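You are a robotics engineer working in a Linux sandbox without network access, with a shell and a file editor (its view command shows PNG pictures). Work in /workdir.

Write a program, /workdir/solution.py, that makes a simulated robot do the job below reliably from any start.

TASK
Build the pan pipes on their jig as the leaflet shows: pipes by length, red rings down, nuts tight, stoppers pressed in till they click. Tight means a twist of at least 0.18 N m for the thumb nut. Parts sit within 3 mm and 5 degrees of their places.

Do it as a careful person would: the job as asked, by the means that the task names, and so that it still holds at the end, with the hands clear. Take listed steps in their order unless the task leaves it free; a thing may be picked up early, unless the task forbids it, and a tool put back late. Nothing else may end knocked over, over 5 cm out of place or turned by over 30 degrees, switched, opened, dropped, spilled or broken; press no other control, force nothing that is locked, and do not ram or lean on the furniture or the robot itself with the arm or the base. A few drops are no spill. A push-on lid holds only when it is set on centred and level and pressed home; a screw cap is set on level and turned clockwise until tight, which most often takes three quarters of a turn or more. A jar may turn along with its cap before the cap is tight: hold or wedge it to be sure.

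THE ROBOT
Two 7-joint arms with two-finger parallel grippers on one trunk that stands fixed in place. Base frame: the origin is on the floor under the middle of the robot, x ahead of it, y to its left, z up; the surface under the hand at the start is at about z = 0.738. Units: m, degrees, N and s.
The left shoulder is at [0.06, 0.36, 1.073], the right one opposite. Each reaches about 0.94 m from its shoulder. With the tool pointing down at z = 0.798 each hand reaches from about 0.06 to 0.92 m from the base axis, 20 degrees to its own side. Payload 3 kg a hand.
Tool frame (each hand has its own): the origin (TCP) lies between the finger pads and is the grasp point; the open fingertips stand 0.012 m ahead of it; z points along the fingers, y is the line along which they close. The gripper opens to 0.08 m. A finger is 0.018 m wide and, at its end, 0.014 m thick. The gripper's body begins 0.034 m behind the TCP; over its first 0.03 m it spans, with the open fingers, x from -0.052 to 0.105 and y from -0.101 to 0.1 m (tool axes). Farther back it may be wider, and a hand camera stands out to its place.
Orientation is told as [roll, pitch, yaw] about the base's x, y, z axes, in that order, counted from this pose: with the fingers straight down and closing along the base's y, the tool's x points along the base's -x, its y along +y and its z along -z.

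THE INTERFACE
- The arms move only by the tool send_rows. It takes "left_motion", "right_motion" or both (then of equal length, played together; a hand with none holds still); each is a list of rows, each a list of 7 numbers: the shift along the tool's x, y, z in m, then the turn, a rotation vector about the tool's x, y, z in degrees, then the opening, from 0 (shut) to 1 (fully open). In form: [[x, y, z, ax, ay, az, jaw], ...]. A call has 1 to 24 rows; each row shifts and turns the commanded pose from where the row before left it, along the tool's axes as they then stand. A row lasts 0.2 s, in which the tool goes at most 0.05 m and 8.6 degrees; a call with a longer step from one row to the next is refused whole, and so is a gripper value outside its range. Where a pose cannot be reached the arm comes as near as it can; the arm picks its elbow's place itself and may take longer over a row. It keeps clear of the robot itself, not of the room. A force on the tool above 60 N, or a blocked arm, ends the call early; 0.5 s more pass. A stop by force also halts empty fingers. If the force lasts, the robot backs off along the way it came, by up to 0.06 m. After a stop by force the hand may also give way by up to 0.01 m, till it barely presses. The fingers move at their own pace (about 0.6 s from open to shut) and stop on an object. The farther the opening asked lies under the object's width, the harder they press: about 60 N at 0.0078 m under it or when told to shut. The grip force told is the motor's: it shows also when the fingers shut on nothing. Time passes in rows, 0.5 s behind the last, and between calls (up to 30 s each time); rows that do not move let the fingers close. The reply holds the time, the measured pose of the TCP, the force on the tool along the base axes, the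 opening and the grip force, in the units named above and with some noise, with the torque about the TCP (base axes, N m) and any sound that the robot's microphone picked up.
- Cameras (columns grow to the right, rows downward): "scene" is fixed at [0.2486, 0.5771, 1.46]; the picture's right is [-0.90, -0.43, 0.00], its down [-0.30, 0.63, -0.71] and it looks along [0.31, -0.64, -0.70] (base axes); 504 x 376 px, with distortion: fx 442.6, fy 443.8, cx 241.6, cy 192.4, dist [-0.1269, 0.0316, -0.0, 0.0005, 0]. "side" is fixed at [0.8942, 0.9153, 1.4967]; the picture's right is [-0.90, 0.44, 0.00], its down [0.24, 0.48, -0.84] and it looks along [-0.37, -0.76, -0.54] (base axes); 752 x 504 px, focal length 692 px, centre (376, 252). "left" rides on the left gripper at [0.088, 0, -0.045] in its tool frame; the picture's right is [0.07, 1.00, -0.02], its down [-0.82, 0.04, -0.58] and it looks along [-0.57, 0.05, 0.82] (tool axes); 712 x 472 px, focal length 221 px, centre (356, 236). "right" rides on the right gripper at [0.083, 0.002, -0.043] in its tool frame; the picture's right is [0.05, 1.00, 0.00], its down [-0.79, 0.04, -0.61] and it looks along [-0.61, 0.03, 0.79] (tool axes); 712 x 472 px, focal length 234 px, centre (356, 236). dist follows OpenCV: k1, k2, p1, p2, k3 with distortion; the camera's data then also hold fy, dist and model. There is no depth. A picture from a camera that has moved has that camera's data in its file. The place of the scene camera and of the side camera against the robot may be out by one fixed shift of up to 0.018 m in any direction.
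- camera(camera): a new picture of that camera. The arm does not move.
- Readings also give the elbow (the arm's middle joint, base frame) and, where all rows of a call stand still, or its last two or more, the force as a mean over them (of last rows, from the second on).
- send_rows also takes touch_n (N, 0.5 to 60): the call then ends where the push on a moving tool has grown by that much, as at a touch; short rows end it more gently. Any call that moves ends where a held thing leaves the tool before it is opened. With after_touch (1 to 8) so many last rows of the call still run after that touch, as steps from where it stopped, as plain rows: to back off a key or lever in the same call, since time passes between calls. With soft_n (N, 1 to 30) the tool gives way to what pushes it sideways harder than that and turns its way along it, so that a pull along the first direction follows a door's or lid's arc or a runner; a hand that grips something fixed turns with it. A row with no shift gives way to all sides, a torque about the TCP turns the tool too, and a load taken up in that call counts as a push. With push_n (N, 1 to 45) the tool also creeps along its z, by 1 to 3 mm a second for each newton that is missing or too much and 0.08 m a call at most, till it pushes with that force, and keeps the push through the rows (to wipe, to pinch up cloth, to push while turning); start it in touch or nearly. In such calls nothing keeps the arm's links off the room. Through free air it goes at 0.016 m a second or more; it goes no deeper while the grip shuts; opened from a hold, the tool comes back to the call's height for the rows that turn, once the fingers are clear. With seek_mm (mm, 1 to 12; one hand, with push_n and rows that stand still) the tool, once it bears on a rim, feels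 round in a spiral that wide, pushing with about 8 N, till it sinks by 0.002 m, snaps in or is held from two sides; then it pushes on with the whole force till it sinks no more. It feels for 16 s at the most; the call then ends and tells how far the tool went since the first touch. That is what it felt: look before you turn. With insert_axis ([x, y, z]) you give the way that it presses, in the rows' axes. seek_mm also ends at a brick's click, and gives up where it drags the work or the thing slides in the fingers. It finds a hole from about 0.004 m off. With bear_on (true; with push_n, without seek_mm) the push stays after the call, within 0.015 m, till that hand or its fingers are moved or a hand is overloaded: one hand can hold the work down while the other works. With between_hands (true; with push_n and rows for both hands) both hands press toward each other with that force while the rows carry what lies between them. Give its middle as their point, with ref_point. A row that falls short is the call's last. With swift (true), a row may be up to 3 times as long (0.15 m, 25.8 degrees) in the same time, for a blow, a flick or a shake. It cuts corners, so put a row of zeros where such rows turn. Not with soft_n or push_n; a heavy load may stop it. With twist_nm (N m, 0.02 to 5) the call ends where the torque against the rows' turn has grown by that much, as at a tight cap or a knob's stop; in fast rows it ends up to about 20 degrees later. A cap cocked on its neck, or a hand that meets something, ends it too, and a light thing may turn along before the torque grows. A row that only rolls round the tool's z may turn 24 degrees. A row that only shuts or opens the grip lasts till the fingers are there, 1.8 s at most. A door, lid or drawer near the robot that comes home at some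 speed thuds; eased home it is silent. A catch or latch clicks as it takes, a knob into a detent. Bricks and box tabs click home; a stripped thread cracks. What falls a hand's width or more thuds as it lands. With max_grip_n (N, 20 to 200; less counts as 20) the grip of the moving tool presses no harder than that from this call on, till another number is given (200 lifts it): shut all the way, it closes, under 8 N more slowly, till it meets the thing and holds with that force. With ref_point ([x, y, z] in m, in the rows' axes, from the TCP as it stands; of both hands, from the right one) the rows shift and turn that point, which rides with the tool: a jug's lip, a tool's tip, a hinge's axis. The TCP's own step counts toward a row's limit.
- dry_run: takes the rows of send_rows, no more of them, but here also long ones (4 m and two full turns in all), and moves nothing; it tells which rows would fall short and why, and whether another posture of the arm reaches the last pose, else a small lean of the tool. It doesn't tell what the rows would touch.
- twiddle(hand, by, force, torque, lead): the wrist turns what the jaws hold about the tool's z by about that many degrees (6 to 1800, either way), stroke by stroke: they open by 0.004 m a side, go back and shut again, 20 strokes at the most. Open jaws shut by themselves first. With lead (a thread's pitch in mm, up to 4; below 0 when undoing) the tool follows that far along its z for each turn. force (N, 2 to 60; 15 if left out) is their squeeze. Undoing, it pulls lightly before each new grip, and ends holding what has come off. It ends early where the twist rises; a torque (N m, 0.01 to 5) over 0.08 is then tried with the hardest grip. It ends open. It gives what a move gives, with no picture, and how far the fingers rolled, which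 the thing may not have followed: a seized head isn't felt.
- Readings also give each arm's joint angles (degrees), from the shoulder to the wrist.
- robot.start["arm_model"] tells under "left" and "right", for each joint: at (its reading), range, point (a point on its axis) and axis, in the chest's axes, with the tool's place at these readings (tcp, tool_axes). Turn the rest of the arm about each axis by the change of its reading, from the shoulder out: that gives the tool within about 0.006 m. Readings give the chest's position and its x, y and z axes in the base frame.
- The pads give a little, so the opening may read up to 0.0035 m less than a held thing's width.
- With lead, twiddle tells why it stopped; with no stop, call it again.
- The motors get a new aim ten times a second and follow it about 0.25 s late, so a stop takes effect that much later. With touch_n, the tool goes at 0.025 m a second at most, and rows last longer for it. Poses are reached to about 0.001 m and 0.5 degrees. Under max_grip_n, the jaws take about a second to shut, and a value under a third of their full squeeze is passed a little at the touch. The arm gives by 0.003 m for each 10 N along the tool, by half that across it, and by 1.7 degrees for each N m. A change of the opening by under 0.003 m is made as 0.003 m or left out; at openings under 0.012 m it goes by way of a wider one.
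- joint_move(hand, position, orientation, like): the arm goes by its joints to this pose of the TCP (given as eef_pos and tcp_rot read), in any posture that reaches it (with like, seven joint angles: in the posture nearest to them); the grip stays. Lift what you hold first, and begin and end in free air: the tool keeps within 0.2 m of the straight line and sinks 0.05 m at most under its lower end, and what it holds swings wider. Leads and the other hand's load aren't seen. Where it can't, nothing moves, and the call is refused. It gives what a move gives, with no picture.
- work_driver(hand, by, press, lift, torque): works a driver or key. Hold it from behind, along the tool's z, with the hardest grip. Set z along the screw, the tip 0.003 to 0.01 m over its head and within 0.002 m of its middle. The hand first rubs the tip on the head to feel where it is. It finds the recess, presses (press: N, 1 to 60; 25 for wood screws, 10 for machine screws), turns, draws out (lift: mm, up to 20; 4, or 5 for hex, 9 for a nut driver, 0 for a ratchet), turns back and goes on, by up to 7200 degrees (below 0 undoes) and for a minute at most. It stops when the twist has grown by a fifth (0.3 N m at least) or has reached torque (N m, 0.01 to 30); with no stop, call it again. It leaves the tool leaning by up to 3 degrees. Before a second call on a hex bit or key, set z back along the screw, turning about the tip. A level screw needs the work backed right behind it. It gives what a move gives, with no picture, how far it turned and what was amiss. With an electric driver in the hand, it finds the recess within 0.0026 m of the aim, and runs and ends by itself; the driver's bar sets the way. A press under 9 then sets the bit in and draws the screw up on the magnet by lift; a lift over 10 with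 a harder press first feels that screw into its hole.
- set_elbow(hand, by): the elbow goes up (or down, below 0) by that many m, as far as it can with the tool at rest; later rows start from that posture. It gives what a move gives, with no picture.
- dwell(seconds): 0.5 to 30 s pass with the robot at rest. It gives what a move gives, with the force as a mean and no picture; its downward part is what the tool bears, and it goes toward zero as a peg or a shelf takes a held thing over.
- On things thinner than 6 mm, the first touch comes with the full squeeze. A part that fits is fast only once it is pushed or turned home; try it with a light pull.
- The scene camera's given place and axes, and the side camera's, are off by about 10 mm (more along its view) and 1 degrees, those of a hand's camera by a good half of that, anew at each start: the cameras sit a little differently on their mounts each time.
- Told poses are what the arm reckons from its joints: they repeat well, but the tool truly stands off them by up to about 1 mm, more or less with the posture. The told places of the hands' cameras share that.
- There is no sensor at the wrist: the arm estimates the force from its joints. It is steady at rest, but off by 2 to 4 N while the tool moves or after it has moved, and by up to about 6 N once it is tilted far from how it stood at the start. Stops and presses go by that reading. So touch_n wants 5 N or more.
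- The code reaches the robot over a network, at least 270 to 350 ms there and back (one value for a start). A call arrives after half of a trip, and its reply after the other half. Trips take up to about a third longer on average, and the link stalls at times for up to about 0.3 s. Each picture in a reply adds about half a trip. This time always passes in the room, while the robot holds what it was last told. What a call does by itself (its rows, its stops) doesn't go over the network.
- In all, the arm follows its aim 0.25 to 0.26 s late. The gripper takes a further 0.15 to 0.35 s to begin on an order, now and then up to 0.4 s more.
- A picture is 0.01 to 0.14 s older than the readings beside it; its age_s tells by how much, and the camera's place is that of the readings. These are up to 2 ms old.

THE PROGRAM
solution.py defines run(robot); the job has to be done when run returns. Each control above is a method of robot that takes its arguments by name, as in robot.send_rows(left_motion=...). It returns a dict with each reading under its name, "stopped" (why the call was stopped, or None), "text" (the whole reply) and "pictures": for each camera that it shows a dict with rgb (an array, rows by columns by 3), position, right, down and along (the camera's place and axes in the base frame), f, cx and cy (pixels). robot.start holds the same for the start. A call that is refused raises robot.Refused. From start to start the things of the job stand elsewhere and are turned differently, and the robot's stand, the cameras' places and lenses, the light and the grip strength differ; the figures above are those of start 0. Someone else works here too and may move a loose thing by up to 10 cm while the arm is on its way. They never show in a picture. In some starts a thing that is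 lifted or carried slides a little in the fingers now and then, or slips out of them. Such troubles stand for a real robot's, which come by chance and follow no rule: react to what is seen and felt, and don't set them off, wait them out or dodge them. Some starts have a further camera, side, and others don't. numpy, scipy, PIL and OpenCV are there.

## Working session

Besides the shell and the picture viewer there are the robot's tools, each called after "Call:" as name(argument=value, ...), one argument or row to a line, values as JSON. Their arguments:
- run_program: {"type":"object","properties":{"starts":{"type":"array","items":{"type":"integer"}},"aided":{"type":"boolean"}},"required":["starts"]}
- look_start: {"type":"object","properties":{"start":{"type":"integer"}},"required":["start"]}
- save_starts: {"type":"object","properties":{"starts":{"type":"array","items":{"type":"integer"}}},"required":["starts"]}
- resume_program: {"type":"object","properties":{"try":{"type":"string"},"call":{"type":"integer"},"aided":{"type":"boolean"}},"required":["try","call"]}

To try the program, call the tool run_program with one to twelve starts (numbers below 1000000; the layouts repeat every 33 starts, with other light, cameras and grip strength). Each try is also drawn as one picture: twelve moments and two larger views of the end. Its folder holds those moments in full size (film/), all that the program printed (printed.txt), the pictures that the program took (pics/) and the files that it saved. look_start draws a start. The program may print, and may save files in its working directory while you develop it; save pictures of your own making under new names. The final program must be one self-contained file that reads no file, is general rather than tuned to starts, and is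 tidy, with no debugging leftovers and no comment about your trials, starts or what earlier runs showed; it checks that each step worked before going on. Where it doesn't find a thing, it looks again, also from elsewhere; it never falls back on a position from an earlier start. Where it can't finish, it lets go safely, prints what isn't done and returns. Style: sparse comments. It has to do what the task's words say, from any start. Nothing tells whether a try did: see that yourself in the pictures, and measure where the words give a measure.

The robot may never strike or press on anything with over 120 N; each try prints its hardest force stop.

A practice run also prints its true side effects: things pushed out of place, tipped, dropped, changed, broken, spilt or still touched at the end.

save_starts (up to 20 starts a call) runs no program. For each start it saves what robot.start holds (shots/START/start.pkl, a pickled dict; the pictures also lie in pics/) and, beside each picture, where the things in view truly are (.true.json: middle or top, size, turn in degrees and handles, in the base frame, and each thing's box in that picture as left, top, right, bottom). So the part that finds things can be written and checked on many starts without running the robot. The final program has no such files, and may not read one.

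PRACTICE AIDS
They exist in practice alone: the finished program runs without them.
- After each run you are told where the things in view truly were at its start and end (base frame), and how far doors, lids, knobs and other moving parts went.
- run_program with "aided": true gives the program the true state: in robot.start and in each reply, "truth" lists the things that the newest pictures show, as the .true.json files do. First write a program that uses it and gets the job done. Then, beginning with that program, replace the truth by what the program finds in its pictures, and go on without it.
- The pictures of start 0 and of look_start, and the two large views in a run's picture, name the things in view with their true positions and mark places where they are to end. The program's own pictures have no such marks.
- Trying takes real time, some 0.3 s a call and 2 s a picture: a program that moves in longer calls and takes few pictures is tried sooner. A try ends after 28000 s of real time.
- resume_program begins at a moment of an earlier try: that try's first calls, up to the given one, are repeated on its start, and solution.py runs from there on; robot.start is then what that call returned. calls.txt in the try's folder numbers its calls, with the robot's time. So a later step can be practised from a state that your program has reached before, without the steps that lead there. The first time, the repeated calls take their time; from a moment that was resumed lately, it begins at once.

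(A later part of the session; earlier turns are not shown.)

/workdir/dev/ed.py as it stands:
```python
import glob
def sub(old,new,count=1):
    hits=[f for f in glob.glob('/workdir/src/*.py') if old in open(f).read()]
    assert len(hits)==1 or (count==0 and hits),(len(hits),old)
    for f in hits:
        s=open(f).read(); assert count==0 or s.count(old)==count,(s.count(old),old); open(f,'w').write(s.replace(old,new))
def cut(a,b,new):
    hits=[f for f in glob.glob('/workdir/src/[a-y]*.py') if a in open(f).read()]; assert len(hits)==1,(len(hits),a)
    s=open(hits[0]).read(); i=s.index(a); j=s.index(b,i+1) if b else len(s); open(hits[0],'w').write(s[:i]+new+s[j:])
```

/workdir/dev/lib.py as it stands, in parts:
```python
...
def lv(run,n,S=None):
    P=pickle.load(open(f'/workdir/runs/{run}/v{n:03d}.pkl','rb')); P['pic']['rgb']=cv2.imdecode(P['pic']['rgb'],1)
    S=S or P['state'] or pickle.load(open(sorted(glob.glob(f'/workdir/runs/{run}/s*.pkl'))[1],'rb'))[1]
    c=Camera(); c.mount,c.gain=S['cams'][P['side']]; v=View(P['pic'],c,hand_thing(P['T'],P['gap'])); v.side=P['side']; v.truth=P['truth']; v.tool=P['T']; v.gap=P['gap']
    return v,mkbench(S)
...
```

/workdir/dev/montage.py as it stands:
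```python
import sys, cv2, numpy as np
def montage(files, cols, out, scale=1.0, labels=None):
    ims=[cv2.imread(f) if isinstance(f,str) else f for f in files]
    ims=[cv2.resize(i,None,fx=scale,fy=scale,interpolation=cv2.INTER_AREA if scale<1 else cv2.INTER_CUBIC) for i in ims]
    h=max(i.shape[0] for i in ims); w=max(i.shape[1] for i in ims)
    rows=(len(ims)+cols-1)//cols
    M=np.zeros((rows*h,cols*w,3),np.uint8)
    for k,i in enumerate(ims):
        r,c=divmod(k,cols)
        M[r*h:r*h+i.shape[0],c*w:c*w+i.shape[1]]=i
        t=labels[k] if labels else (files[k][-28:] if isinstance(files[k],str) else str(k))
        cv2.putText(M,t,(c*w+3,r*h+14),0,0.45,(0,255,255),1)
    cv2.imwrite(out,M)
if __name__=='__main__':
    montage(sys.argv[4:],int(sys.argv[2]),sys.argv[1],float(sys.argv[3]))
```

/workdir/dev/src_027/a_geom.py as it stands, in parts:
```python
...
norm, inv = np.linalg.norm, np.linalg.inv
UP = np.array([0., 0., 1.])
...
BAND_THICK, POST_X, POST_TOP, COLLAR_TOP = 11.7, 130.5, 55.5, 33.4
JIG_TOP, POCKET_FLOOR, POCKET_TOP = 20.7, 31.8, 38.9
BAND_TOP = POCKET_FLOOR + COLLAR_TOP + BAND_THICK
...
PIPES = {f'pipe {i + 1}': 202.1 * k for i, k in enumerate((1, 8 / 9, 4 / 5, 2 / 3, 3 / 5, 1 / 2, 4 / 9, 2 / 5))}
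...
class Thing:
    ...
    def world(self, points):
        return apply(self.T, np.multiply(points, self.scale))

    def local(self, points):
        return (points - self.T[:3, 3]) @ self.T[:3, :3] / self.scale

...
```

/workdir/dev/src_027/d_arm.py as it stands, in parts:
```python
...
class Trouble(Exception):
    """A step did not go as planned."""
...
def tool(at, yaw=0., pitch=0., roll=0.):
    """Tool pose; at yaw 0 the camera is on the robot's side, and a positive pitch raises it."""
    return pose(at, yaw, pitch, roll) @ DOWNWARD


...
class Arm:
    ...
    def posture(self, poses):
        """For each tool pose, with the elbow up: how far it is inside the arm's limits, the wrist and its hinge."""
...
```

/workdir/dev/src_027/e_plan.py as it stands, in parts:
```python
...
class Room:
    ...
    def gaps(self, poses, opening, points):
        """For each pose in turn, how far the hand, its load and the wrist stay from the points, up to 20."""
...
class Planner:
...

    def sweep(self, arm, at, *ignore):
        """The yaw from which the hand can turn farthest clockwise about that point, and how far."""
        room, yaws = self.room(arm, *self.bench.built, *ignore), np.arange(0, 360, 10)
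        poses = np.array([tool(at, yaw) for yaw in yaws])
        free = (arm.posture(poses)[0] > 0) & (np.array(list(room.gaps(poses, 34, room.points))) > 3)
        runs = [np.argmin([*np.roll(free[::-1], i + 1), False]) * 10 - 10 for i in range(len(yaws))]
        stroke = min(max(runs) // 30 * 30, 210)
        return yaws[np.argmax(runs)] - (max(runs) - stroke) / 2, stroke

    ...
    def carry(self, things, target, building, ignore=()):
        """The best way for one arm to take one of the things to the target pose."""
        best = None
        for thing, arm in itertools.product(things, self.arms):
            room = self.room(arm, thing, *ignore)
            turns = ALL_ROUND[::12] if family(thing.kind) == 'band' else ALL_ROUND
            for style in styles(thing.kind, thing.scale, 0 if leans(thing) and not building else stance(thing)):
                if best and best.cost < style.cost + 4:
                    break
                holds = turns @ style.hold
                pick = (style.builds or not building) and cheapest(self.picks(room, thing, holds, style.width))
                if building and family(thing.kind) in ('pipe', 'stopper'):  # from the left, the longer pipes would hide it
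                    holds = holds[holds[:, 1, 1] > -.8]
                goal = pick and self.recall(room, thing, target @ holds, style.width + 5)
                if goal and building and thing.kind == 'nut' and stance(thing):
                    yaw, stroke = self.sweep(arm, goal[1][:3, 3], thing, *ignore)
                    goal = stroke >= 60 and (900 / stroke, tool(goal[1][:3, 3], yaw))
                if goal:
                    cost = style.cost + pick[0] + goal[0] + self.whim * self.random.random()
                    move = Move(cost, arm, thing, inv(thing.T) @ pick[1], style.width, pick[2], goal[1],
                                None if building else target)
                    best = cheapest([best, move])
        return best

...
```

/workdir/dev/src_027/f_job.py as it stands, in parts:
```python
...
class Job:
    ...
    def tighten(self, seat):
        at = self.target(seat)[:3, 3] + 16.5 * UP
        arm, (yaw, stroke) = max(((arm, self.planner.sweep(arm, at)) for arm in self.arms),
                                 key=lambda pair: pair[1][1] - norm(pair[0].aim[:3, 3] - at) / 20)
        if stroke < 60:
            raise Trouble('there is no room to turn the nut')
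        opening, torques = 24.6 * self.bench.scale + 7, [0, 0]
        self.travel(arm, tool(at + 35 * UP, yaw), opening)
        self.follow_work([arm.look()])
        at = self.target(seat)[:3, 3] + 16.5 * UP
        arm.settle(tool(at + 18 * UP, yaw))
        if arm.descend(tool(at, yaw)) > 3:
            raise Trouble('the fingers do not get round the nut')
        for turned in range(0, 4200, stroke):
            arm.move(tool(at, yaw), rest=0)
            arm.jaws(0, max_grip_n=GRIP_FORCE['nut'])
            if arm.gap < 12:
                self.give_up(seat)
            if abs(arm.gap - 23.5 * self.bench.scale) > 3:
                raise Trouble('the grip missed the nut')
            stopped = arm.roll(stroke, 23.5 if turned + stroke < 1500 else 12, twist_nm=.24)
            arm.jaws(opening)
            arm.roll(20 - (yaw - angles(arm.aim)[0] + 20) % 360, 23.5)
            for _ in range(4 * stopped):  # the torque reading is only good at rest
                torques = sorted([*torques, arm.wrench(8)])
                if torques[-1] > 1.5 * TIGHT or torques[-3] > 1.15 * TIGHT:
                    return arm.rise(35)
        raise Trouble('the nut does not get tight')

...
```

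Call:
run_program(
  starts=[5,16,18,52,47,68,69,76,50,100],
)

```text
start 5: the program ran to its end; ended at 2031 s after 1042 calls; force stops 0; side effects: none; picture: runs/028_start5/film.png
truly, at the start (base frame, m): post band middle [0.498, 0.189, 0.79], turned -94.0 degrees; plain band middle [0.457, -0.139, 0.765], turned 68.0 degrees; cane pipe middle [0.736, 0.262, 0.855], turned -70.0 degrees; cane pipe middle [0.695, 0.332, 0.844], turned -112.0 degrees; cane pipe middle [0.698, -0.231, 0.835], turned 171.0 degrees; cane pipe middle [0.675, -0.319, 0.822], turned -99.0 degrees; cane pipe middle [0.655, 0.28, 0.815], turned 149.0 degrees; cane pipe middle [0.591, -0.312, 0.805], turned -129.0 degrees; cane pipe middle [0.599, -0.235, 0.8], turned 2.0 degrees; cane pipe middle [0.631, 0.335, 0.795], turned -19.0 degrees; thumb nut middle [0.588, 0.295, 0.761], turned 62.0 degrees; thumb nut middle [0.545, -0.285, 0.761], turned -174.0 degrees; pipe stopper middle [0.547, 0.197, 0.763], turned -152.0 degrees; pipe stopper middle [0.554, 0.164, 0.763], turned -156.0 degrees; pipe stopper middle [0.531, 0.059, 0.763], turned -134.0 degrees; pipe stopper middle [0.568, 0.06, 0.766], turned -74.0 degrees
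truly, at the end (base frame, m): post band middle [0.662, 0.011, 0.815], turned -94.0 degrees; plain band middle [0.662, 0.011, 0.826], turned 86.0 degrees; cane pipe middle [0.668, 0.09, 0.876], turned -69.0 degrees; cane pipe middle [0.667, 0.067, 0.865], turned -81.0 degrees; cane pipe middle [0.665, 0.045, 0.856], turned -98.0 degrees; cane pipe middle [0.663, 0.022, 0.843], turned -84.0 degrees; cane pipe middle [0.661, -0.001, 0.836], turned 178.0 degrees; cane pipe middle [0.659, -0.024, 0.826], turned -97.0 degrees; cane pipe middle [0.658, -0.046, 0.821], turned 1.0 degrees; cane pipe middle [0.657, -0.069, 0.816], turned 61.0 degrees; thumb nut middle [0.653, -0.119, 0.838], turned -107.0 degrees; thumb nut middle [0.672, 0.14, 0.838], turned 150.0 degrees; pipe stopper middle [0.659, -0.023, 0.878], turned -99.0 degrees; pipe stopper middle [0.658, -0.046, 0.867], turned -104.0 degrees; pipe stopper middle [0.661, -0.001, 0.898], turned -83.0 degrees; pipe stopper middle [0.667, 0.068, 0.956], turned 17.0 degrees
The pan pipes are built.

start 16: the program ran to its end; ended at 1970 s after 947 calls; force stops 0; side effects: none; picture: runs/028_start16/film.png
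truly, at the start (base frame, m): post band middle [0.547, 0.013, 0.776], turned -98.0 degrees; plain band middle [0.501, -0.321, 0.754], turned 82.0 degrees; cane pipe middle [0.76, 0.116, 0.842], turned 62.0 degrees; cane pipe middle [0.725, -0.444, 0.831], turned -65.0 degrees; cane pipe middle [0.64, -0.474, 0.822], turned 79.0 degrees; cane pipe middle [0.684, -0.499, 0.808], turned -51.0 degrees; cane pipe middle [0.765, 0.056, 0.801], turned -47.0 degrees; cane pipe middle [0.686, 0.065, 0.791], turned -15.0 degrees; cane pipe middle [0.688, 0.134, 0.786], turned -160.0 degrees; cane pipe middle [0.657, -0.407, 0.781], turned -49.0 degrees; thumb nut middle [0.649, 0.096, 0.747], turned 47.0 degrees; thumb nut middle [0.547, -0.377, 0.747], turned -116.0 degrees; pipe stopper middle [0.633, -0.015, 0.749], turned 76.0 degrees; pipe stopper middle [0.617, -0.07, 0.749], turned 57.0 degrees; pipe stopper middle [0.635, -0.113, 0.749], turned 117.0 degrees; pipe stopper middle [0.583, -0.127, 0.749], turned 135.0 degrees
truly, at the end (base frame, m): post band middle [0.7, -0.177, 0.801], turned -98.0 degrees; plain band middle [0.699, -0.177, 0.812], turned 82.0 degrees; cane pipe middle [0.711, -0.097, 0.863], turned 64.0 degrees; cane pipe middle [0.707, -0.119, 0.852], turned 10.0 degrees; cane pipe middle [0.704, -0.143, 0.843], turned 65.0 degrees; cane pipe middle [0.701, -0.165, 0.829], turned -54.0 degrees; cane pipe middle [0.698, -0.188, 0.823], turned 12.0 degrees; cane pipe middle [0.695, -0.211, 0.812], turned 3.0 degrees; cane pipe middle [0.692, -0.234, 0.807], turned -143.0 degrees; cane pipe middle [0.688, -0.256, 0.802], turned -49.0 degrees; thumb nut middle [0.718, -0.047, 0.824], turned 114.0 degrees; thumb nut middle [0.681, -0.307, 0.824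], turned -73.0 degrees; pipe stopper middle [0.701, -0.165, 0.898], turned -102.0 degrees; pipe stopper middle [0.692, -0.234, 0.853], turned -69.0 degrees; pipe stopper middle [0.695, -0.211, 0.865], turned -123.0 degrees; pipe stopper middle [0.698, -0.188, 0.885], turned -108.0 degrees
fit the stopper of pipe 8: no stopper is within reach
fit the stopper of pipe 8: no stopper is within reach
The pan pipes are built.

start 18: the program ran to its end; ended at 2716 s after 1362 calls; force stops 0; side effects: none; picture: runs/028_start18/film.png
truly, at the start (base frame, m): post band middle [0.498, 0.273, 0.787], turned -81.0 degrees; plain band middle [0.514, -0.051, 0.762], turned 83.0 degrees; cane pipe middle [0.657, 0.455, 0.851], turned 10.0 degrees; cane pipe middle [0.735, -0.181, 0.84], turned 41.0 degrees; cane pipe middle [0.749, -0.115, 0.831], turned -141.0 degrees; cane pipe middle [0.687, 0.381, 0.818], turned 118.0 degrees; cane pipe middle [0.603, 0.37, 0.812], turned 23.0 degrees; cane pipe middle [0.692, -0.158, 0.802], turned 89.0 degrees; cane pipe middle [0.59, 0.427, 0.796], turned -106.0 degrees; cane pipe middle [0.67, -0.114, 0.792], turned 28.0 degrees; thumb nut middle [0.531, 0.37, 0.758], turned -17.0 degrees; thumb nut middle [0.588, -0.173, 0.758], turned 74.0 degrees; pipe stopper middle [0.542, 0.307, 0.76], turned 153.0 degrees; pipe stopper middle [0.429, 0.241, 0.75], turned 51.0 degrees; pipe stopper middle [0.617, 0.184, 0.76], turned -44.0 degrees; pipe stopper middle [0.437, 0.169, 0.75], turned -148.0 degrees
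truly, at the end (base frame, m): post band middle [0.683, 0.136, 0.812], turned -83.0 degrees; plain band middle [0.684, 0.135, 0.822], turned 97.0 degrees; cane pipe middle [0.674, 0.214, 0.872], turned -6.0 degrees; cane pipe middle [0.677, 0.191, 0.861], turned 116.0 degrees; cane pipe middle [0.679, 0.169, 0.852], turned -119.0 degrees; cane pipe middle [0.682, 0.146, 0.839], turned -155.0 degrees; cane pipe middle [0.684, 0.124, 0.832], turned 139.0 degrees; cane pipe middle [0.687, 0.101, 0.822], turned 96.0 degrees; cane pipe middle [0.69, 0.078, 0.817], turned -28.0 degrees; cane pipe middle [0.692, 0.057, 0.813], turned 115.0 degrees; thumb nut middle [0.668, 0.264, 0.834], turned -171.0 degrees; thumb nut middle [0.698, 0.007, 0.834], turned -43.0 degrees; pipe stopper middle [0.677, 0.191, 0.951], turned -92.0 degrees; pipe stopper middle [0.682, 0.146, 0.907], turned 142.0 degrees; pipe stopper middle [0.692, 0.057, 0.854], turned 0.0 degrees; pipe stopper middle [0.681, 0.17, 0.934], turned 161.0 degrees
fit the stopper of pipe 8: the grip missed the stopper
fit the stopper of pipe 8: the fingers were stopped on the way to the stopper
fit the stopper of pipe 8: the fingers were stopped on the way to the stopper
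fit the stopper of pipe 8: the fingers were stopped on the way to the stopper
fit the stopper of pipe 8: the fingers were stopped on the way to the stopper
The pan pipes are built.

start 52: the program ran to its end; ended at 1777 s after 898 calls; force stops 0; side effects: none; picture: runs/028_start52/film.png
truly, at the start (base frame, m): post band middle [0.509, 0.021, 0.787], turned -99.0 degrees; plain band middle [0.444, -0.283, 0.763], turned 70.0 degrees; cane pipe middle [0.566, -0.491, 0.852], turned -136.0 degrees; cane pipe middle [0.654, 0.151, 0.841], turned -2.0 degrees; cane pipe middle [0.685, 0.066, 0.832], turned 50.0 degrees; cane pipe middle [0.589, -0.415, 0.819], turned -132.0 degrees; cane pipe middle [0.738, 0.117, 0.812], turned -75.0 degrees; cane pipe middle [0.748, 0.075, 0.802], turned -45.0 degrees; cane pipe middle [0.652, -0.425, 0.796], turned -136.0 degrees; cane pipe middle [0.653, -0.467, 0.792], turned -13.0 degrees; thumb nut middle [0.628, 0.059, 0.758], turned -36.0 degrees; thumb nut middle [0.537, -0.37, 0.758], turned -65.0 degrees; pipe stopper middle [0.57, -0.004, 0.763], turned -100.0 degrees; pipe stopper middle [0.615, -0.013, 0.76], turned 10.0 degrees; pipe stopper middle [0.592, -0.118, 0.76], turned 130.0 degrees; pipe stopper middle [0.54, -0.147, 0.76], turned -177.0 degrees
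truly, at the end (base frame, m): post band middle [0.656, -0.17, 0.812], turned -99.0 degrees; plain band middle [0.655, -0.17, 0.822], turned 81.0 degrees; cane pipe middle [0.669, -0.091, 0.873], turned -136.0 degrees; cane pipe middle [0.665, -0.114, 0.862], turned -1.0 degrees; cane pipe middle [0.661, -0.136, 0.853], turned 80.0 degrees; cane pipe middle [0.657, -0.159, 0.839], turned -135.0 degrees; cane pipe middle [0.654, -0.181, 0.833], turned -62.0 degrees; cane pipe middle [0.65, -0.204, 0.823], turned 44.0 degrees; cane pipe middle [0.646, -0.226, 0.817], turned -135.0 degrees; cane pipe middle [0.643, -0.248, 0.813], turned 9.0 degrees; thumb nut middle [0.677, -0.042, 0.834], turned -72.0 degrees; thumb nut middle [0.635, -0.297, 0.834], turned 110.0 degrees; pipe stopper middle [0.665, -0.114, 0.952], turned -115.0 degrees; pipe stopper middle [0.65, -0.204, 0.874], turned -5.0 degrees; pipe stopper middle [0.646, -0.226, 0.863], turned -71.0 degrees; pipe stopper middle [0.643, -0.248, 0.854], turned -108.0 degrees
The pan pipes are built.

start 47: the program ran to its end; ended at 1842 s after 996 calls; force stops 0; side effects: none; picture: runs/028_start47/film.png
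truly, at the start (base frame, m): post band middle [0.532, 0.143, 0.787], turned -95.0 degrees; plain band middle [0.504, -0.183, 0.765], turned -95.0 degrees; cane pipe middle [0.663, 0.259, 0.85], turned 53.0 degrees; cane pipe middle [0.77, 0.21, 0.839], turned -82.0 degrees; cane pipe middle [0.733, 0.278, 0.831], turned -30.0 degrees; cane pipe middle [0.683, -0.358, 0.818], turned -18.0 degrees; cane pipe middle [0.653, -0.282, 0.811], turned -143.0 degrees; cane pipe middle [0.725, -0.294, 0.801], turned -74.0 degrees; cane pipe middle [0.671, 0.211, 0.796], turned 145.0 degrees; cane pipe middle [0.615, -0.356, 0.791], turned 56.0 degrees; thumb nut middle [0.622, 0.242, 0.758], turned -4.0 degrees; thumb nut middle [0.605, -0.315, 0.758], turned -22.0 degrees; pipe stopper middle [0.584, 0.154, 0.76], turned 122.0 degrees; pipe stopper middle [0.586, 0.103, 0.763], turned -66.0 degrees; pipe stopper middle [0.597, 0.044, 0.763], turned -107.0 degrees; pipe stopper middle [0.575, 0.014, 0.76], turned -118.0 degrees
truly, at the end (base frame, m): post band middle [0.691, -0.035, 0.811], turned -95.0 degrees; plain band middle [0.692, -0.035, 0.821], turned -95.0 degrees; cane pipe middle [0.698, 0.044, 0.871], turned 51.0 degrees; cane pipe middle [0.697, 0.021, 0.86], turned -4.0 degrees; cane pipe middle [0.694, -0.001, 0.851], turned 15.0 degrees; cane pipe middle [0.693, -0.023, 0.838], turned -52.0 degrees; cane pipe middle [0.691, -0.046, 0.832], turned -130.0 degrees; cane pipe middle [0.689, -0.068, 0.822], turned -46.0 degrees; cane pipe middle [0.687, -0.09, 0.816], turned 146.0 degrees; cane pipe middle [0.685, -0.113, 0.812], turned 86.0 degrees; thumb nut middle [0.681, -0.161, 0.833], turned 36.0 degrees; thumb nut middle [0.702, 0.092, 0.833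], turned 83.0 degrees; pipe stopper middle [0.687, -0.09, 0.862], turned -85.0 degrees; pipe stopper middle [0.691, -0.046, 0.892], turned -40.0 degrees; pipe stopper middle [0.698, 0.044, 0.971], turned -110.0 degrees; pipe stopper middle [0.685, -0.113, 0.853], turned -83.0 degrees
fit the pipe 7: the pipe 7 slipped out of the fingers
fit the pipe 7: the pipe 7 slipped out of the fingers
The pan pipes are built.

start 68: the program ran to its end; ended at 2397 s after 1249 calls; force stops 0; side effects: none; picture: runs/028_start68/film.png
truly, at the start (base frame, m): post band middle [0.439, 0.117, 0.772], turned 88.0 degrees; plain band middle [0.416, -0.192, 0.75], turned 70.0 degrees; cane pipe middle [0.606, -0.306, 0.838], turned -33.0 degrees; cane pipe middle [0.624, -0.376, 0.826], turned 89.0 degrees; cane pipe middle [0.676, 0.244, 0.817], turned -116.0 degrees; cane pipe middle [0.687, 0.166, 0.804], turned -176.0 degrees; cane pipe middle [0.596, 0.171, 0.797], turned 77.0 degrees; cane pipe middle [0.555, -0.304, 0.787], turned 30.0 degrees; cane pipe middle [0.61, 0.231, 0.781], turned 65.0 degrees; cane pipe middle [0.527, -0.365, 0.777], turned -42.0 degrees; thumb nut middle [0.541, 0.177, 0.743], turned -112.0 degrees; thumb nut middle [0.515, -0.301, 0.743], turned 47.0 degrees; pipe stopper middle [0.553, 0.08, 0.745], turned -152.0 degrees; pipe stopper middle [0.51, 0.085, 0.747], turned 115.0 degrees; pipe stopper middle [0.489, 0.0, 0.745], turned 154.0 degrees; pipe stopper middle [0.485, -0.038, 0.747], turned -58.0 degrees
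truly, at the end (base frame, m): post band middle [0.606, -0.067, 0.797], turned 83.0 degrees; plain band middle [0.606, -0.068, 0.808], turned 83.0 degrees; cane pipe middle [0.616, 0.013, 0.859], turned -32.0 degrees; cane pipe middle [0.613, -0.01, 0.848], turned 132.0 degrees; cane pipe middle [0.61, -0.033, 0.839], turned -42.0 degrees; cane pipe middle [0.607, -0.056, 0.825], turned -133.0 degrees; cane pipe middle [0.605, -0.079, 0.818], turned 90.0 degrees; cane pipe middle [0.602, -0.102, 0.808], turned -112.0 degrees; cane pipe middle [0.599, -0.125, 0.803], turned 139.0 degrees; cane pipe middle [0.596, -0.148, 0.798], turned -43.0 degrees; thumb nut middle [0.59, -0.197, 0.82], turned 29.0 degrees; thumb nut middle [0.622, 0.063, 0.82], turned 50.0 degrees; pipe stopper middle [0.607, -0.056, 0.894], turned -143.0 degrees; pipe stopper middle [0.616, 0.013, 0.961], turned 114.0 degrees; pipe stopper middle [0.602, -0.102, 0.86], turned -103.0 degrees; pipe stopper middle [0.613, -0.01, 0.939], turned -74.0 degrees
fit the pipe 6: the pipe 6 slipped out of the fingers
fit the pipe 7: the pipe 7 slipped out of the fingers
fit the stopper of pipe 4: the stopper slipped out of the fingers
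fit the stopper of pipe 5: the fingers were stopped on the way to the stopper
fit the stopper of pipe 8: the stopper slipped out of the fingers
The pan pipes are built.

start 69: the program ran to its end; ended at 1842 s after 940 calls; force stops 0; side effects: none; picture: runs/028_start69/film.png
truly, at the start (base frame, m): post band middle [0.455, 0.087, 0.788], turned -97.0 degrees; plain band middle [0.412, -0.276, 0.766], turned 95.0 degrees; cane pipe middle [0.62, -0.426, 0.854], turned -54.0 degrees; cane pipe middle [0.67, 0.187, 0.843], turned 75.0 degrees; cane pipe middle [0.63, 0.132, 0.834], turned 13.0 degrees; cane pipe middle [0.678, 0.153, 0.82], turned 55.0 degrees; cane pipe middle [0.615, -0.353, 0.813], turned 52.0 degrees; cane pipe middle [0.593, 0.219, 0.803], turned -153.0 degrees; cane pipe middle [0.561, -0.341, 0.797], turned 139.0 degrees; cane pipe middle [0.538, -0.442, 0.793], turned -94.0 degrees; thumb nut middle [0.512, 0.228, 0.758], turned -73.0 degrees; thumb nut middle [0.477, -0.378, 0.758], turned 172.0 degrees; pipe stopper middle [0.495, 0.072, 0.76], turned -129.0 degrees; pipe stopper middle [0.544, 0.002, 0.76], turned -13.0 degrees; pipe stopper middle [0.542, -0.031, 0.76], turned 113.0 degrees; pipe stopper middle [0.486, -0.061, 0.763], turned -22.0 degrees
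truly, at the end (base frame, m): post band middle [0.613, -0.102, 0.813], turned -97.0 degrees; plain band middle [0.614, -0.103, 0.824], turned 83.0 degrees; cane pipe middle [0.623, -0.022, 0.875], turned -39.0 degrees; cane pipe middle [0.62, -0.045, 0.864], turned 89.0 degrees; cane pipe middle [0.618, -0.068, 0.855], turned 45.0 degrees; cane pipe middle [0.615, -0.091, 0.841], turned 101.0 degrees; cane pipe middle [0.612, -0.114, 0.835], turned 50.0 degrees; cane pipe middle [0.609, -0.138, 0.824], turned -153.0 degrees; cane pipe middle [0.606, -0.16, 0.819], turned 155.0 degrees; cane pipe middle [0.604, -0.184, 0.814], turned -97.0 degrees; thumb nut middle [0.629, 0.029, 0.836], turned -127.0 degrees; thumb nut middle [0.598, -0.234, 0.836], turned 134.0 degrees; pipe stopper middle [0.62, -0.045, 0.956], turned -106.0 degrees; pipe stopper middle [0.606, -0.16, 0.866], turned -97.0 degrees; pipe stopper middle [0.604, -0.184, 0.857], turned -38.0 degrees; pipe stopper middle [0.623, -0.022, 0.979], turned -23.0 degrees
The pan pipes are built.

start 76: the program ran to its end; ended at 1933 s after 970 calls; force stops 0; side effects: none; picture: runs/028_start76/film.png
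truly, at the start (base frame, m): post band middle [0.413, -0.013, 0.784], turned 83.0 degrees; plain band middle [0.316, -0.355, 0.761], turned -104.0 degrees; cane pipe middle [0.622, -0.005, 0.85], turned 69.0 degrees; cane pipe middle [0.571, 0.027, 0.839], turned -100.0 degrees; cane pipe middle [0.624, 0.083, 0.83], turned 91.0 degrees; cane pipe middle [0.57, 0.109, 0.816], turned 119.0 degrees; cane pipe middle [0.485, -0.546, 0.809], turned 75.0 degrees; cane pipe middle [0.419, -0.511, 0.799], turned -75.0 degrees; cane pipe middle [0.498, -0.485, 0.793], turned -35.0 degrees; cane pipe middle [0.466, -0.461, 0.789], turned 86.0 degrees; thumb nut middle [0.528, 0.022, 0.754], turned -46.0 degrees; thumb nut middle [0.412, -0.413, 0.754], turned 130.0 degrees; pipe stopper middle [0.485, -0.066, 0.756], turned 108.0 degrees; pipe stopper middle [0.439, -0.102, 0.756], turned -172.0 degrees; pipe stopper middle [0.345, -0.101, 0.756], turned -108.0 degrees; pipe stopper middle [0.471, -0.161, 0.756], turned 23.0 degrees
truly, at the end (base frame, m): post band middle [0.533, -0.236, 0.809], turned 76.0 degrees; plain band middle [0.533, -0.236, 0.82], turned -104.0 degrees; cane pipe middle [0.553, -0.156, 0.872], turned 69.0 degrees; cane pipe middle [0.548, -0.179, 0.86], turned -132.0 degrees; cane pipe middle [0.542, -0.202, 0.851], turned 91.0 degrees; cane pipe middle [0.536, -0.224, 0.837], turned 120.0 degrees; cane pipe middle [0.53, -0.247, 0.831], turned 75.0 degrees; cane pipe middle [0.524, -0.27, 0.82], turned -74.0 degrees; cane pipe middle [0.519, -0.293, 0.815], turned -96.0 degrees; cane pipe middle [0.513, -0.315, 0.81], turned 85.0 degrees; thumb nut middle [0.566, -0.107, 0.832], turned -105.0 degrees; thumb nut middle [0.5, -0.364, 0.832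], turned -143.0 degrees; pipe stopper middle [0.519, -0.293, 0.862], turned -98.0 degrees; pipe stopper middle [0.524, -0.27, 0.873], turned -80.0 degrees; pipe stopper middle [0.536, -0.224, 0.907], turned -96.0 degrees; pipe stopper middle [0.53, -0.247, 0.894], turned -96.0 degrees
fit the left nut: the pipe 2 slipped out of the fingers
The pan pipes are built.

start 50: the simulator could not run this start; take another

start 100: the program ran to its end; ended at 706 s after 358 calls; force stops 0; side effects: none; picture: runs/028_start100/film.png
truly, at the start (base frame, m): post band middle [0.526, 0.188, 0.774], turned 92.0 degrees; plain band middle [0.546, -0.163, 0.748], turned 102.0 degrees; cane pipe middle [0.737, -0.283, 0.839], turned 17.0 degrees; cane pipe middle [0.788, -0.311, 0.828], turned 167.0 degrees; cane pipe middle [0.659, 0.259, 0.819], turned -15.0 degrees; cane pipe middle [0.723, 0.358, 0.805], turned -83.0 degrees; cane pipe middle [0.753, 0.283, 0.799], turned 12.0 degrees; cane pipe middle [0.725, -0.222, 0.789], turned 35.0 degrees; cane pipe middle [0.787, -0.228, 0.783], turned -146.0 degrees; cane pipe middle [0.662, 0.31, 0.778], turned -6.0 degrees; thumb nut middle [0.587, 0.245, 0.744], turned -174.0 degrees; thumb nut middle [0.615, -0.264, 0.744], turned -110.0 degrees; pipe stopper middle [0.588, 0.193, 0.746], turned 0.0 degrees; pipe stopper middle [0.583, 0.155, 0.746], turned -88.0 degrees; pipe stopper middle [0.647, 0.056, 0.746], turned -20.0 degrees; pipe stopper middle [0.593, 0.001, 0.746], turned 78.0 degrees
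truly, at the end (base frame, m): post band middle [0.728, 0.021, 0.799], turned 95.0 degrees; plain band middle [0.729, 0.021, 0.809], turned 95.0 degrees; cane pipe middle [0.737, -0.283, 0.839], turned 17.0 degrees; cane pipe middle [0.788, -0.311, 0.828], turned 167.0 degrees; cane pipe middle [0.659, 0.259, 0.819], turned -15.0 degrees; cane pipe middle [0.723, 0.358, 0.805], turned -83.0 degrees; cane pipe middle [0.753, 0.283, 0.799], turned 12.0 degrees; cane pipe middle [0.725, -0.222, 0.789], turned 35.0 degrees; cane pipe middle [0.787, -0.228, 0.783], turned -146.0 degrees; cane pipe middle [0.662, 0.31, 0.778], turned -6.0 degrees; thumb nut middle [0.717, 0.151, 0.828], turned -98.0 degrees; thumb nut middle [0.74, -0.109, 0.821], turned -72.0 degrees; pipe stopper middle [0.588, 0.193, 0.746], turned 0.0 degrees; pipe stopper middle [0.583, 0.155, 0.746], turned -88.0 degrees; pipe stopper middle [0.647, 0.056, 0.746], turned -20.0 degrees; pipe stopper middle [0.593, 0.001, 0.746], turned 78.0 degrees
fit the left nut: the grip missed the nut
fit the left nut: there is no room to turn the nut
fit the left nut: there is no room to turn the nut
fit the left nut: there is no room to turn the nut
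fit the left nut: there is no room to turn the nut
fit the left nut: there is no room to turn the nut
fit the left nut: there is no room to turn the nut
fit the left nut: there is no room to turn the nut
Not done: fit the left nut; fit the pipe 1; fit the pipe 2; fit the pipe 3; fit the pipe 4; fit the pipe 5; fit the pipe 6; fit the pipe 7; fit the pipe 8; fit the stopper of pipe 1; fit the stopper of pipe 2; fit the stopper of pipe 3; fit the stopper of pipe 4; fit the stopper of pipe 5; fit the stopper of pipe 6; fit the stopper of pipe 7; fit the stopper of pipe 8
```

```bash
cd /workdir/dev; ./sm 028_start100; grep -n "TROUBLE" ../runs/028_start100/log.txt | head -2; ./dr '028*' -a
```

```text
#0 0s find work:
#41 82s fit post band: [l1 c10] d4.0 rub ok.65
#70 164s fit plain band: [l1 c10] ok.62
#95 206s fit right nut: [r1 c6] sw-36 d6.8 sw-35 w-.01 w-.01 w.01 w.01 w.36
#216 437s fit left nut: [l1 c11] !'the grip missed the nut') [l1 c14] GONE [l1 c12] d6.4 !'there is no room to turn the nut')********** !'there is no room to turn the nut') !'there is no room to turn the nut') !'there is no room to turn the nut')********** !'there is no room to turn the nut') !'there is no room to turn the nut')
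706.0 #358 END real 854s
296: 469.1 #232 TROUBLE Trouble('the grip missed the nut') 
343: 527.5 #266 TROUBLE Trouble('there is no room to turn the nut') 
== 028_start100 706.0 #358 END real 854s
#232 left nut: !grip missed nut') c14 GONE nut@[306,32,6]y0t0 c12 !there is no room to turn nut') v041********* !there is no room to turn nut') !there is no room to turn nut') !there is no room to turn nut') v051********* !there is no room to turn nut') !there
== 028_start16 1969.3 #947 END real 2642s
#845 stop 8: !no stopper is within reach') None !no stopper is within reach') v121********* c48r:sto c20 c23
== 028_start18 2715.5 #1362 END real 3571s
#1147 stop 8: !grip missed stopper') c31r:sto GONE sto@[117,-52,8]y9t93 c34r:sto !fingers were stopped on way to sto v133********* c35r:sto !fingers were stopped on way to sto c38r:sto !fingers were stopped on way to sto c30r:sto !fingers were stopped on way t
== 028_start47 1841.9 #996 END real 2578s
#567 pipe 7 REAL: v087* pip@[255,-53,45]y0t0 c15
#594 pipe 7 REAL: v091* pip@[256,-54,45]y0t0 c15
== 028_start5 2030.4 #1042 END real 2640s
== 028_start52 1776.7 #898 END real 2516s
== 028_start68 2396.7 #1249 END real 3021s
#681 pipe 6 REAL: v086*** pip@[278,13,51]y0t0 c11
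#745 pipe 7 REAL: v097*** pip@[295,-72,45]y0t0 c12
#941 stop 4 REAL: v125 sto@[236,-24,8]y103t93 c14
#996 stop 5: !fingers were stopped on way to sto c28r:sto c18
#1183 stop 8 REAL: v154 sto@[57,53,8]y4t93 c20r:sto c12
== 028_start69 1841.4 #940 END real 2508s
== 028_start76 1933.0 #970 END real 2440s
#194 left nut REAL: v036* pip@[258,-73,90]y0t0 c5r:pip c10
[(('nut', 'ok'), 1), (('nut:', 'ok'), 1), (('pipe', 'ok'), 4), (('stop', 'ok'), 5)]
```

```bash
cd /workdir/runs; for d in 028_* 019_* 027_*; do echo $d $(stat -c %y $d/v000.pkl 2>/dev/null| cut -c6-19) $(stat -c %y $d/log.txt 2>/dev/null | cut -c6-19) $(tail -1 $d/log.txt 2>/dev/null| cut -c1-50); done; ls -la 028_start50 2>/dev/null | head; nproc; uptime
```

```text
028_start100 01-05 22:34:56 01-05 22:49:02 706.0 #358 END real 854s
028_start16 01-05 22:32:42 01-05 23:16:39 1969.3 #947 END real 2642s
028_start18 01-05 22:33:49 01-05 23:33:14 2715.5 #1362 END real 3571s
028_start47 01-05 22:33:56 01-05 23:16:50 1841.9 #996 END real 2578s
028_start5 01-05 22:33:43 01-05 23:17:36 2030.4 #1042 END real 2640s
028_start52 01-05 22:32:50 01-05 23:14:39 1776.7 #898 END real 2516s
028_start68 01-05 22:35:13 01-05 23:25:28 2396.7 #1249 END real 3021s
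028_start69 01-05 22:32:53 01-05 23:14:36 1841.4 #940 END real 2508s
028_start76 01-05 22:34:53 01-05 23:15:26 1933.0 #970 END real 2440s
019_start11 01-05 11:59:29 01-05 12:22:35 1294.2 #631 END real 1391s
019_start13 01-05 12:00:26 01-05 12:32:16 1672.9 #887 END real 1915s
019_start15 01-05 11:59:38 01-05 12:46:08 2464.3 #1270 END real 2795s
019_start4 01-05 12:00:24 01-05 12:34:37 1871.1 #963 END real 2057s
019_start6 01-05 11:59:38 01-05 12:21:48 1322.5 #657 END real 1335s
019_start7 01-05 12:00:22 01-05 12:13:26 982.7 #474 END real 788s
019_start8 01-05 11:59:40 01-05 12:31:57 1713.1 #886 END real 1942s
019_start9 01-05 12:00:12 01-05 12:37:27 2082.9 #1003 END real 2240s
027_start13 01-05 21:44:09 01-05 21:58:08 664.6 #338 END real 846s
027_start16 01-05 21:44:11 01-05 22:08:51 1201.3 #607 END real 1487s
027_start18 01-05 21:44:08 01-05 22:07:25 1106.4 #570 END real 1403s
027_start4 01-05 21:44:10 01-05 22:04:35 906.4 #496 END real 1230s
027_start5 01-05 21:45:18 01-05 22:11:33 1283.5 #695 END real 1581s
027_start9 01-05 21:45:16 01-05 22:01:49 777.3 #387 END real 998s
2
 05:25:07 up 1 day,  2:39,  0 users,  load average: 0.00, 0.00, 0.00
```

```bash
cd /workdir/dev; W=200 ./lg 028_start100 216 268
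```

```text
 437.3 #216 STEP fit the left nut real 606s
 437.3 #216 PLAN 0s ('left', 'nut', 1, 'cost 11', 'at', [235.0, 20.0, 6.0], '[586.3 245.3 751.4 | 49.9 0.0 0.0]', 'open 36.7', 'build', '[716.0 151.7 828.8 | 85.0 0.0 0.0]')
 447.8 #220 fold [-20. -24. 41. 133. 17. 66. 11.] [-20. -50. 1. 158. 2. 73. -20.]
 454.9 #224 look v034 left observe
 458.4 #227 look v035 left observe
 464.5 #230 descend left 0.5 off [-0.18 -0.04]
 464.5 #230 reached True [ 0.66 -0.43 -1.34 0. 0. 0. ]
 469.1 #232 TROUBLE Trouble('the grip missed the nut') 
 481.5 #238 fold [-12. -21. 33. 133. 13. 65. 14.] [-20. -50. 1. 157. 1. 73. -19.]
 481.5 #238 PLAN 0s ('left', 'nut', 1, 'cost 14', 'at', [236.0, 19.0, 5.0], '[586.7 245.9 750.1 | 4.9 0.0 0.0]', 'open 36.7', 'build', '[716.0 151.7 828.8 | 85.0 0.0 0.0]')
 488.7 #242 look v036 left observe
 488.7 #242 GONE [('nut', [233.0, 34.0, 12.0])]
 488.7 #242 FOUND nut [306, 32, 6] yaw 0 tilt 0
 488.7 #242 search [('nut', 1, [306.0, 32.0, 6.0])] missing []
 488.7 #242 reached False [-9.82 15.34 13.36 1.4 89.99 -1.4 ]
 488.7 #242 search [] missing []
 488.7 #242 PLAN 0s ('left', 'nut', 1, 'cost 12', 'at', [306.0, 32.0, 6.0], '[567.8 314.2 751.4 | 4.9 0.0 0.0]', 'open 36.7', 'build', '[716.0 151.7 828.8 | 85.0 0.0 0.0]')
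 492.7 #245 look v037 left observe
 496.0 #248 look v038 left observe
 502.4 #251 descend left -0.2 off [-0.19 -0.35]
 502.4 #251 reached True [ 0. -0.26 -0.21 0. 0. 0. ]
 506.2 #253 picked gap 24.0 of 24.7
 513.1 #257 look v039 left follow_load
 513.1 #257 load moved [-0.33 -0.07 -0.26 0.07 -0.77 -0.2 ] tip [-0.51 -0.09 -0.27] score [0.72 0.72] 
 513.1 #257 work moved True [ 1.73 -0.24 -0.48 0. 0. -0.44] 0.67 
 517.0 #260 look v040 left follow_load
 517.0 #260 load moved [-0.3 0.18 0.28 0.11 -0.2 0.06] tip [-0.35 0.15 0.28] score [0.7 0.7] 
 517.0 #260 work moved True [-0.04 -0.14 -0.06 0. 0. 0.15] 0.59 
 517.0 #260 top moved [-0.1 0.67 -0. ] 0.56
 524.2 #264 descend left 6.4 off [ 0.66 -0.49]
 524.2 #264 inserted True [-0.74 0.41 6.42 -0.07 0.17 0. ]
 527.5 #266 TROUBLE Trouble('there is no room to turn the nut') 
```

```bash
cd /workdir/dev; sed -n 1,30p t47.py; grep -n "def lv" -A14 lib.py; sed -n 1,25p t8.py
```

```text
# dry play from the state at a recorded call: RUN:call:seatname
from t43 import *
S2={s.name:s for s in BAND_SEATS+NUT_SEATS+PIPE_SEATS}
def state(run,c):
    n=None; found=[]
    for l in open(f'/workdir/runs/{run}/log.txt'):
        m=re.search(r'#(\d+)\s+look v(\d+)',l)
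        if m and int(m[1])<=c: n=int(m[2])
    return n
if __name__=='__main__':
  for a in sys.argv[1:]:
    run,k,name=a.split(':'); f=f'/tmp/b_{run}_{k}.pkl'; G=surveys(run)[int(k)]; b=lv(run,G[0])[1]
    if not os.path.exists(f):
        V=[lv(run,n)[0] for n in G]
        for i in range(len(V)):
            b.check(V[i],PIPES); b.search(V[:i+1],True)
            if i==3: b.search_fallen(V[:4])
        b.search_fallen(V); b.search(V); pickle.dump([(t.kind,t.T) for t in b.loose],open(f,'wb'))
    b.loose=[b.make(*x) for x in pickle.load(open(f,'rb'))]; s=S2[name]; print(a,b.missing,b.rings.T[:3,3])
    play(b,s.kind,pose(b.jig.world([s.x,0,s.z]),heading(b.jig.T[:3,0])),b.built[1:2] if s.kind=='nut' else ())
57:def lv(run,n,S=None):
58-    P=pickle.load(open(f'/workdir/runs/{run}/v{n:03d}.pkl','rb')); P['pic']['rgb']=cv2.imdecode(P['pic']['rgb'],1)
59-    S=S or P['state'] or pickle.load(open(sorted(glob.glob(f'/workdir/runs/{run}/s*.pkl'))[1],'rb'))[1]
60-    c=Camera(); c.mount,c.gain=S['cams'][P['side']]; v=View(P['pic'],c,hand_thing(P['T'],P['gap'])); v.side=P['side']; v.truth=P['truth']; v.tool=P['T']; v.gap=P['gap']
61-    return v,mkbench(S)
62-def full(v,things=(),scene=(),k=1): return draw(v,list(things),scene,k=k,crop=False)
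63-import re
64-def looks(run,who,step=''):
65-    out=[];cur=''
66-    for l in open(f'/workdir/runs/{run}/log.txt'):
67-        if ' STEP ' in l: cur=l
68-        m=re.search(r'look v(\d+) \w+ '+who,l)
69-        if m and step in cur: out.append(int(m[1]))
70-    return out
71-def truths(v): return v.truth['things'] if isinstance(v.truth,dict) else v.truth
from lib import *
cv2.setNumThreads(1)
class R: start={f'{h}_{k}':v for h in('left','right') for k,v in(('eef_pos',[.5,0,1]),('tcp_rot',[0,0,0]),('finger_gap',.08))}
Arm.manages=lambda s,p:True
def bench(st):
    f=f'/workdir/dev/bench{st}.pkl'
    if not os.path.exists(f):
        V,r=load5(st); fit([r],V[2:9],(1,1,1,0,0,.3,.5)); B=Bench(r); B.search([V[2],V[7],V[8],V[9],V[15],V[16],V[17]])
        pickle.dump((r.T,r.scale,[(t.kind,t.T) for t in B.loose]),open(f,'wb'))
    T,s,L=pickle.load(open(f,'rb')); return T,s,L
def play(T,s,L,M=np.eye(4)):
    B=Bench(Thing('rings',M@T,s)); B.loose=[B.make(k,M@t) for k,t in L]; A=[Arm(R,'right'),Arm(R,'left')]; P=Planner(B,A)
    for a in A: a.aim=parking(B.rings,a)
    J=B.jig.T; steps=[('post band',[0,0,32]),('plain band',[0,0,65.7]),('nut',[-130.7,0,77.4]),('nut',[130.7,0,77.4])]+[(k,[x,0,20.7]) for k,x in zip(PIPES,HOLES_X)]+[('stopper',[x,0,20.7+l-SHANK]) for l,x in zip(PIPES.values(),HOLES_X)]
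    out=[]
    for i,(k,at) in enumerate(steps):
        seat=J@pose(np.array(at)*s); ign=[B.built[i-7]] if k=="stopper" else [B.built[1]] if k=="nut" else []; t0=time.time(); txt=''
        for n in range(5):
            m=P.plan(k,seat,*ign)
            if not m: txt+='NONE'; th=[t for t in B.loose if t.kind==k][0]; B.loose.remove(th); th.T=seat; B.built.append(th); break
            a=m.arm; a.aim=shifted(m.thing.T@m.hold,30*UP); B.loose.remove(m.thing); a.load=m.thing; a.grasp=inv(m.hold)
            try: nr=len(P.room(a).way_to(shifted(m.goal,UP*(66 if k in PIPES and m.rest is None else 30)),m.opening))
            except Trouble:
                nr=-1; r=P.room(a); g=shifted(m.goal,UP*(66 if k in PIPES and m.rest is None else 30)); print('  NR',a.side,a.aim[:3,3],angles(a.aim),g[:3,3],angles(g),a.posture([a.aim,g])[0],list(r.gaps([a.aim,g],m.opening,r.points)))
                for h in ():
```

```bash
cd /workdir/dev; cat > t65.py <<'E'
from lib import *
class R: start={f'{h}_{k}':v for h in('left','right') for k,v in(('eef_pos',[.5,0,1]),('tcp_rot',[0,0,0]),('finger_gap',.08))}
for n,h in ((37,14.3),(41,16.5),(41,14.3)):
    b=lv('028_start100',n)[1]; A=[Arm(R,'right'),Arm(R,'left')]; P=Planner(b,A)
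    at=b.built[1].world([POST_X,0,BAND_TOP-POCKET_FLOOR])+h*UP
    for arm in A:
        room=P.room(arm,*b.built); yaws=np.arange(0,360,10); poses=np.array([tool(at,y) for y in yaws])
        g=np.array(list(room.gaps(poses,34,room.points))); s=arm.posture(poses)[0]
        print(n,arm.side,at,P.sweep(arm,at),' '.join('%d'%x if y>0 else '.' for x,y in zip(g,s)))
print([(t.kind,b.rings.local(t.middle).round().tolist()) for t in b.loose if t.kind in PIPES])
E
OMP_NUM_THREADS=1 python3 t65.py; W=170 ./lg 028_start100 230 234 a
```

```text
37 right [715.99 151.71 828.82] (np.float64(-10.0), np.int64(-30)) . . . . . . . . . . . . . . . . . . . . . . . . . . . . . . . . . . . .
37 left [715.99 151.71 828.82] (np.float64(85.0), np.int64(120)) 17 7 3 4 3 12 20 20 20 20 . . . . . 18 19 19 17 7 3 4 3 12 14 14 14 14 -2 -12 -11 -9 4 18 19 19
41 right [716.21 153.33 830.48] (np.float64(-10.0), np.int64(-30)) . . . . . . . . . . . . . . . . . . . . . . . . . . . . . . . . . . . .
41 left [716.21 153.33 830.48] (np.float64(0.0), np.int64(30)) 18 6 2 3 1 10 20 20 20 20 . . . . . 17 18 18 18 6 2 3 1 10 15 15 15 15 -2 -11 -12 -10 3 17 18 18
41 right [716.21 153.33 828.28] (np.float64(-10.0), np.int64(-30)) . . . . . . . . . . . . . . . . . . . . . . . . . . . . . . . . . . . .
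41 left [716.21 153.33 828.28] (np.float64(0.0), np.int64(30)) 17 6 2 3 1 10 19 20 20 20 . . . . . 16 17 17 17 6 2 3 1 10 13 13 13 13 -2 -11 -12 -10 3 16 17 17
[('pipe 3', [243.0, -54.0, 81.0]), ('pipe 4', [337.0, -125.0, 67.0]), ('pipe 5', [259.0, -149.0, 61.0]), ('pipe 8', [294.0, -61.0, 40.0]), ('pipe 1', [-302.0, -85.0, 101.0]), ('pipe 2', [-335.0, -134.0, 90.0]), ('pipe 6', [-240.0, -79.0, 51.0]), ('pipe 7', [-251.0, -140.0, 45.0])]
 464.5 #230 . l 11 {'touch_n': 6} [586.5 245.9 750.6] [50.1, 0.1, 0.0] F [0.7, -1.3, -1.2] Tz 0.12 gap 36.7 0.0 
 464.5 #230 descend left 0.5 off [-0.18 -0.04]
 464.5 #230 reached True [ 0.66 -0.43 -1.34 0. 0. 0. ]
 467.5 #231 . l 3 {'max_grip_n': 28} [586.5 245.9 750.7] [50.1, 0.1, 0.0] F [0.6, -1.3, -1.2] Tz 0.09 gap 0.0 0.0 
 469.1 #232 . l 1 [586.5 245.9 750.7] [50.1, 0.1, 0.0] F [0.6, -1.3, -1.2] Tz 0.12 gap 37.0 0.0 
 469.1 #232 TROUBLE Trouble('the grip missed the nut') 
 470.7 #233 . r 4 [ 334.8 -450.2 1097.2] [0.0, -0.2, 0.1] F [-1.2, 0.2, -0.3] Tz -0.1 gap 31.4 0.1 
 472.3 #234 . l 4 [586.5 245.9 750.7] [50.1, 0.1, 0.0] F [0.6, -1.4, -1.2] Tz 0.12 gap 37.0 0.1 
```

```bash
cd /workdir/dev; python3 - <<'E'
from ed import *
sub("def sweep(self, arm, at, *ignore):","def sweep(self, arm, at, ignore=(), margin=3.):")
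sub("free = (arm.posture(poses)[0] > 0) & (np.array(list(room.gaps(poses, 34, room.points))) > 3)",
    "free = np.minimum(2 * arm.posture(poses)[0] + 3, list(room.gaps(poses, 34, room.points))) > margin")
sub("self.sweep(arm, goal[1][:3, 3], thing, *ignore)","self.sweep(arm, goal[1][:3, 3], [thing, *ignore])")
cut("        arm, (yaw, stroke) = max(((arm, self.planner.sweep(arm, at))","        opening, torques =","""        for margin in (3, 0, -3):  # standing pipes are planned for with a wide margin of their own
            arm, (yaw, stroke) = max(((arm, self.planner.sweep(arm, at, margin=margin)) for arm in self.arms),
                                     key=lambda pair: pair[1][1] - norm(pair[0].aim[:3, 3] - at) / 20)
            if stroke >= 60:
                break
        else:
            raise Trouble('there is no room to turn the nut')
""")
E
./sm 028_start16 | tail -6; ./sm 028_start18 | tail -11; ./sm 028_start68 | grep "stop 5"; W=190 ./lg 028_start16 843 880 | grep -v "look v\|search \[\]"
```

```text
#694 1444s fit stop 5: [r0 c30 rest stopper] [r0 c13] d1.9 <snap> p-0.3T
#743 1550s fit stop 6: [r0 c34 rest stopper] [r0 c14] d3.4 <snap> p-0.4T
#794 1661s fit stop 7: [r0 c63 rest stopper] [r0 c14] sw-48 d3.5 d1.9 <snap> p0.2T
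#845 1771s fit stop 8: [None] !'no stopper is within reach') [None] !'no stopper is within reach')********** [r-1 c48 rest stopper] d1.6 sw30 [r0 c20] dry [r0 c23] sw26 d2.4 sw29 d1.7 <snap> p-0.3T
#944 1960s bring hands clear:
1969.3 #947 END real 2642s
#704 1286s fit pipe 8: [r1 c11] sw-30 ok.61
#731 1338s fit stop 1: [l0 c15] d1.7 d1.7 <snap> p0.2T
#768 1415s fit stop 2: [l0 c14 rest stopper] d-1.6 [r0 c13] sw-53 d2.0 <snap> p0.4T
#831 1555s fit stop 3: [r0 c16 rest stopper] d-2.3 d-2.3 [r0 c13] sw-32 d2.1 d1.9 <snap> p0.3T
#890 1685s fit stop 4: [l0 c18 rest stopper] d-1.7 [r0 c13] sw-56 d1.8 <snap> p0.2T
#953 1822s fit stop 5: [r0 c20 rest stopper] sw-28 d-1.8 [r0 c14] sw-33 [r0 c21] sw-30 d1.9 <snap> p0.1T
#1016 1953s fit stop 6: [r0 c21 rest stopper] MISSED sw-29 d-1.9 sw-38 d-2.2 [r0 c14] sw-38 d2.2 sw-48 d1.6 <snap> p0.0T
#1070 2066s fit stop 7: [l0 c26 rest stopper] MISSED sw27 d-1.7 [r0 c13] sw-60 <snap> p-0.4T
#1132 2193s fit stop 8: [l0 c26 rest stopper] !'the grip missed the stopper') [l0 c31 rest stopper] GONE [r0 c34 rest stopper] d4.9 !'the fingers were stopped on the way to the stopper')********** [r0 c35 rest stopper] d11.8 !'the fingers were stopped on the way to the stopper') [r0 c38 rest stopper] d5.2 !'the fingers were stop
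#1359 2707s bring hands clear:
2715.5 #1362 END real 3571s
#986 1840s fit stop 5: [r0 c21 rest stopper] d8.9 !'the fingers were stopped on the way to the stopper') [r0 c28 rest stopper] sw-27 [r0 c18] sw28 d2.5 <snap> p-0.2T
1770.7 #845 pushed 0.2 True
1770.7 #845 STEP fit the stopper of pipe 8 real 2426s
1770.7 #845 PLAN 4s None
1770.7 #845 TROUBLE Trouble('no stopper is within reach') 
1787.7 #851 fold [-21. -24. 41. 133. 17. 66. 11.] [-17. -50. -1. 157. -0. 73. -18.]
1787.7 #851 PLAN 4s None
1787.7 #851 TROUBLE Trouble('no stopper is within reach') 
```

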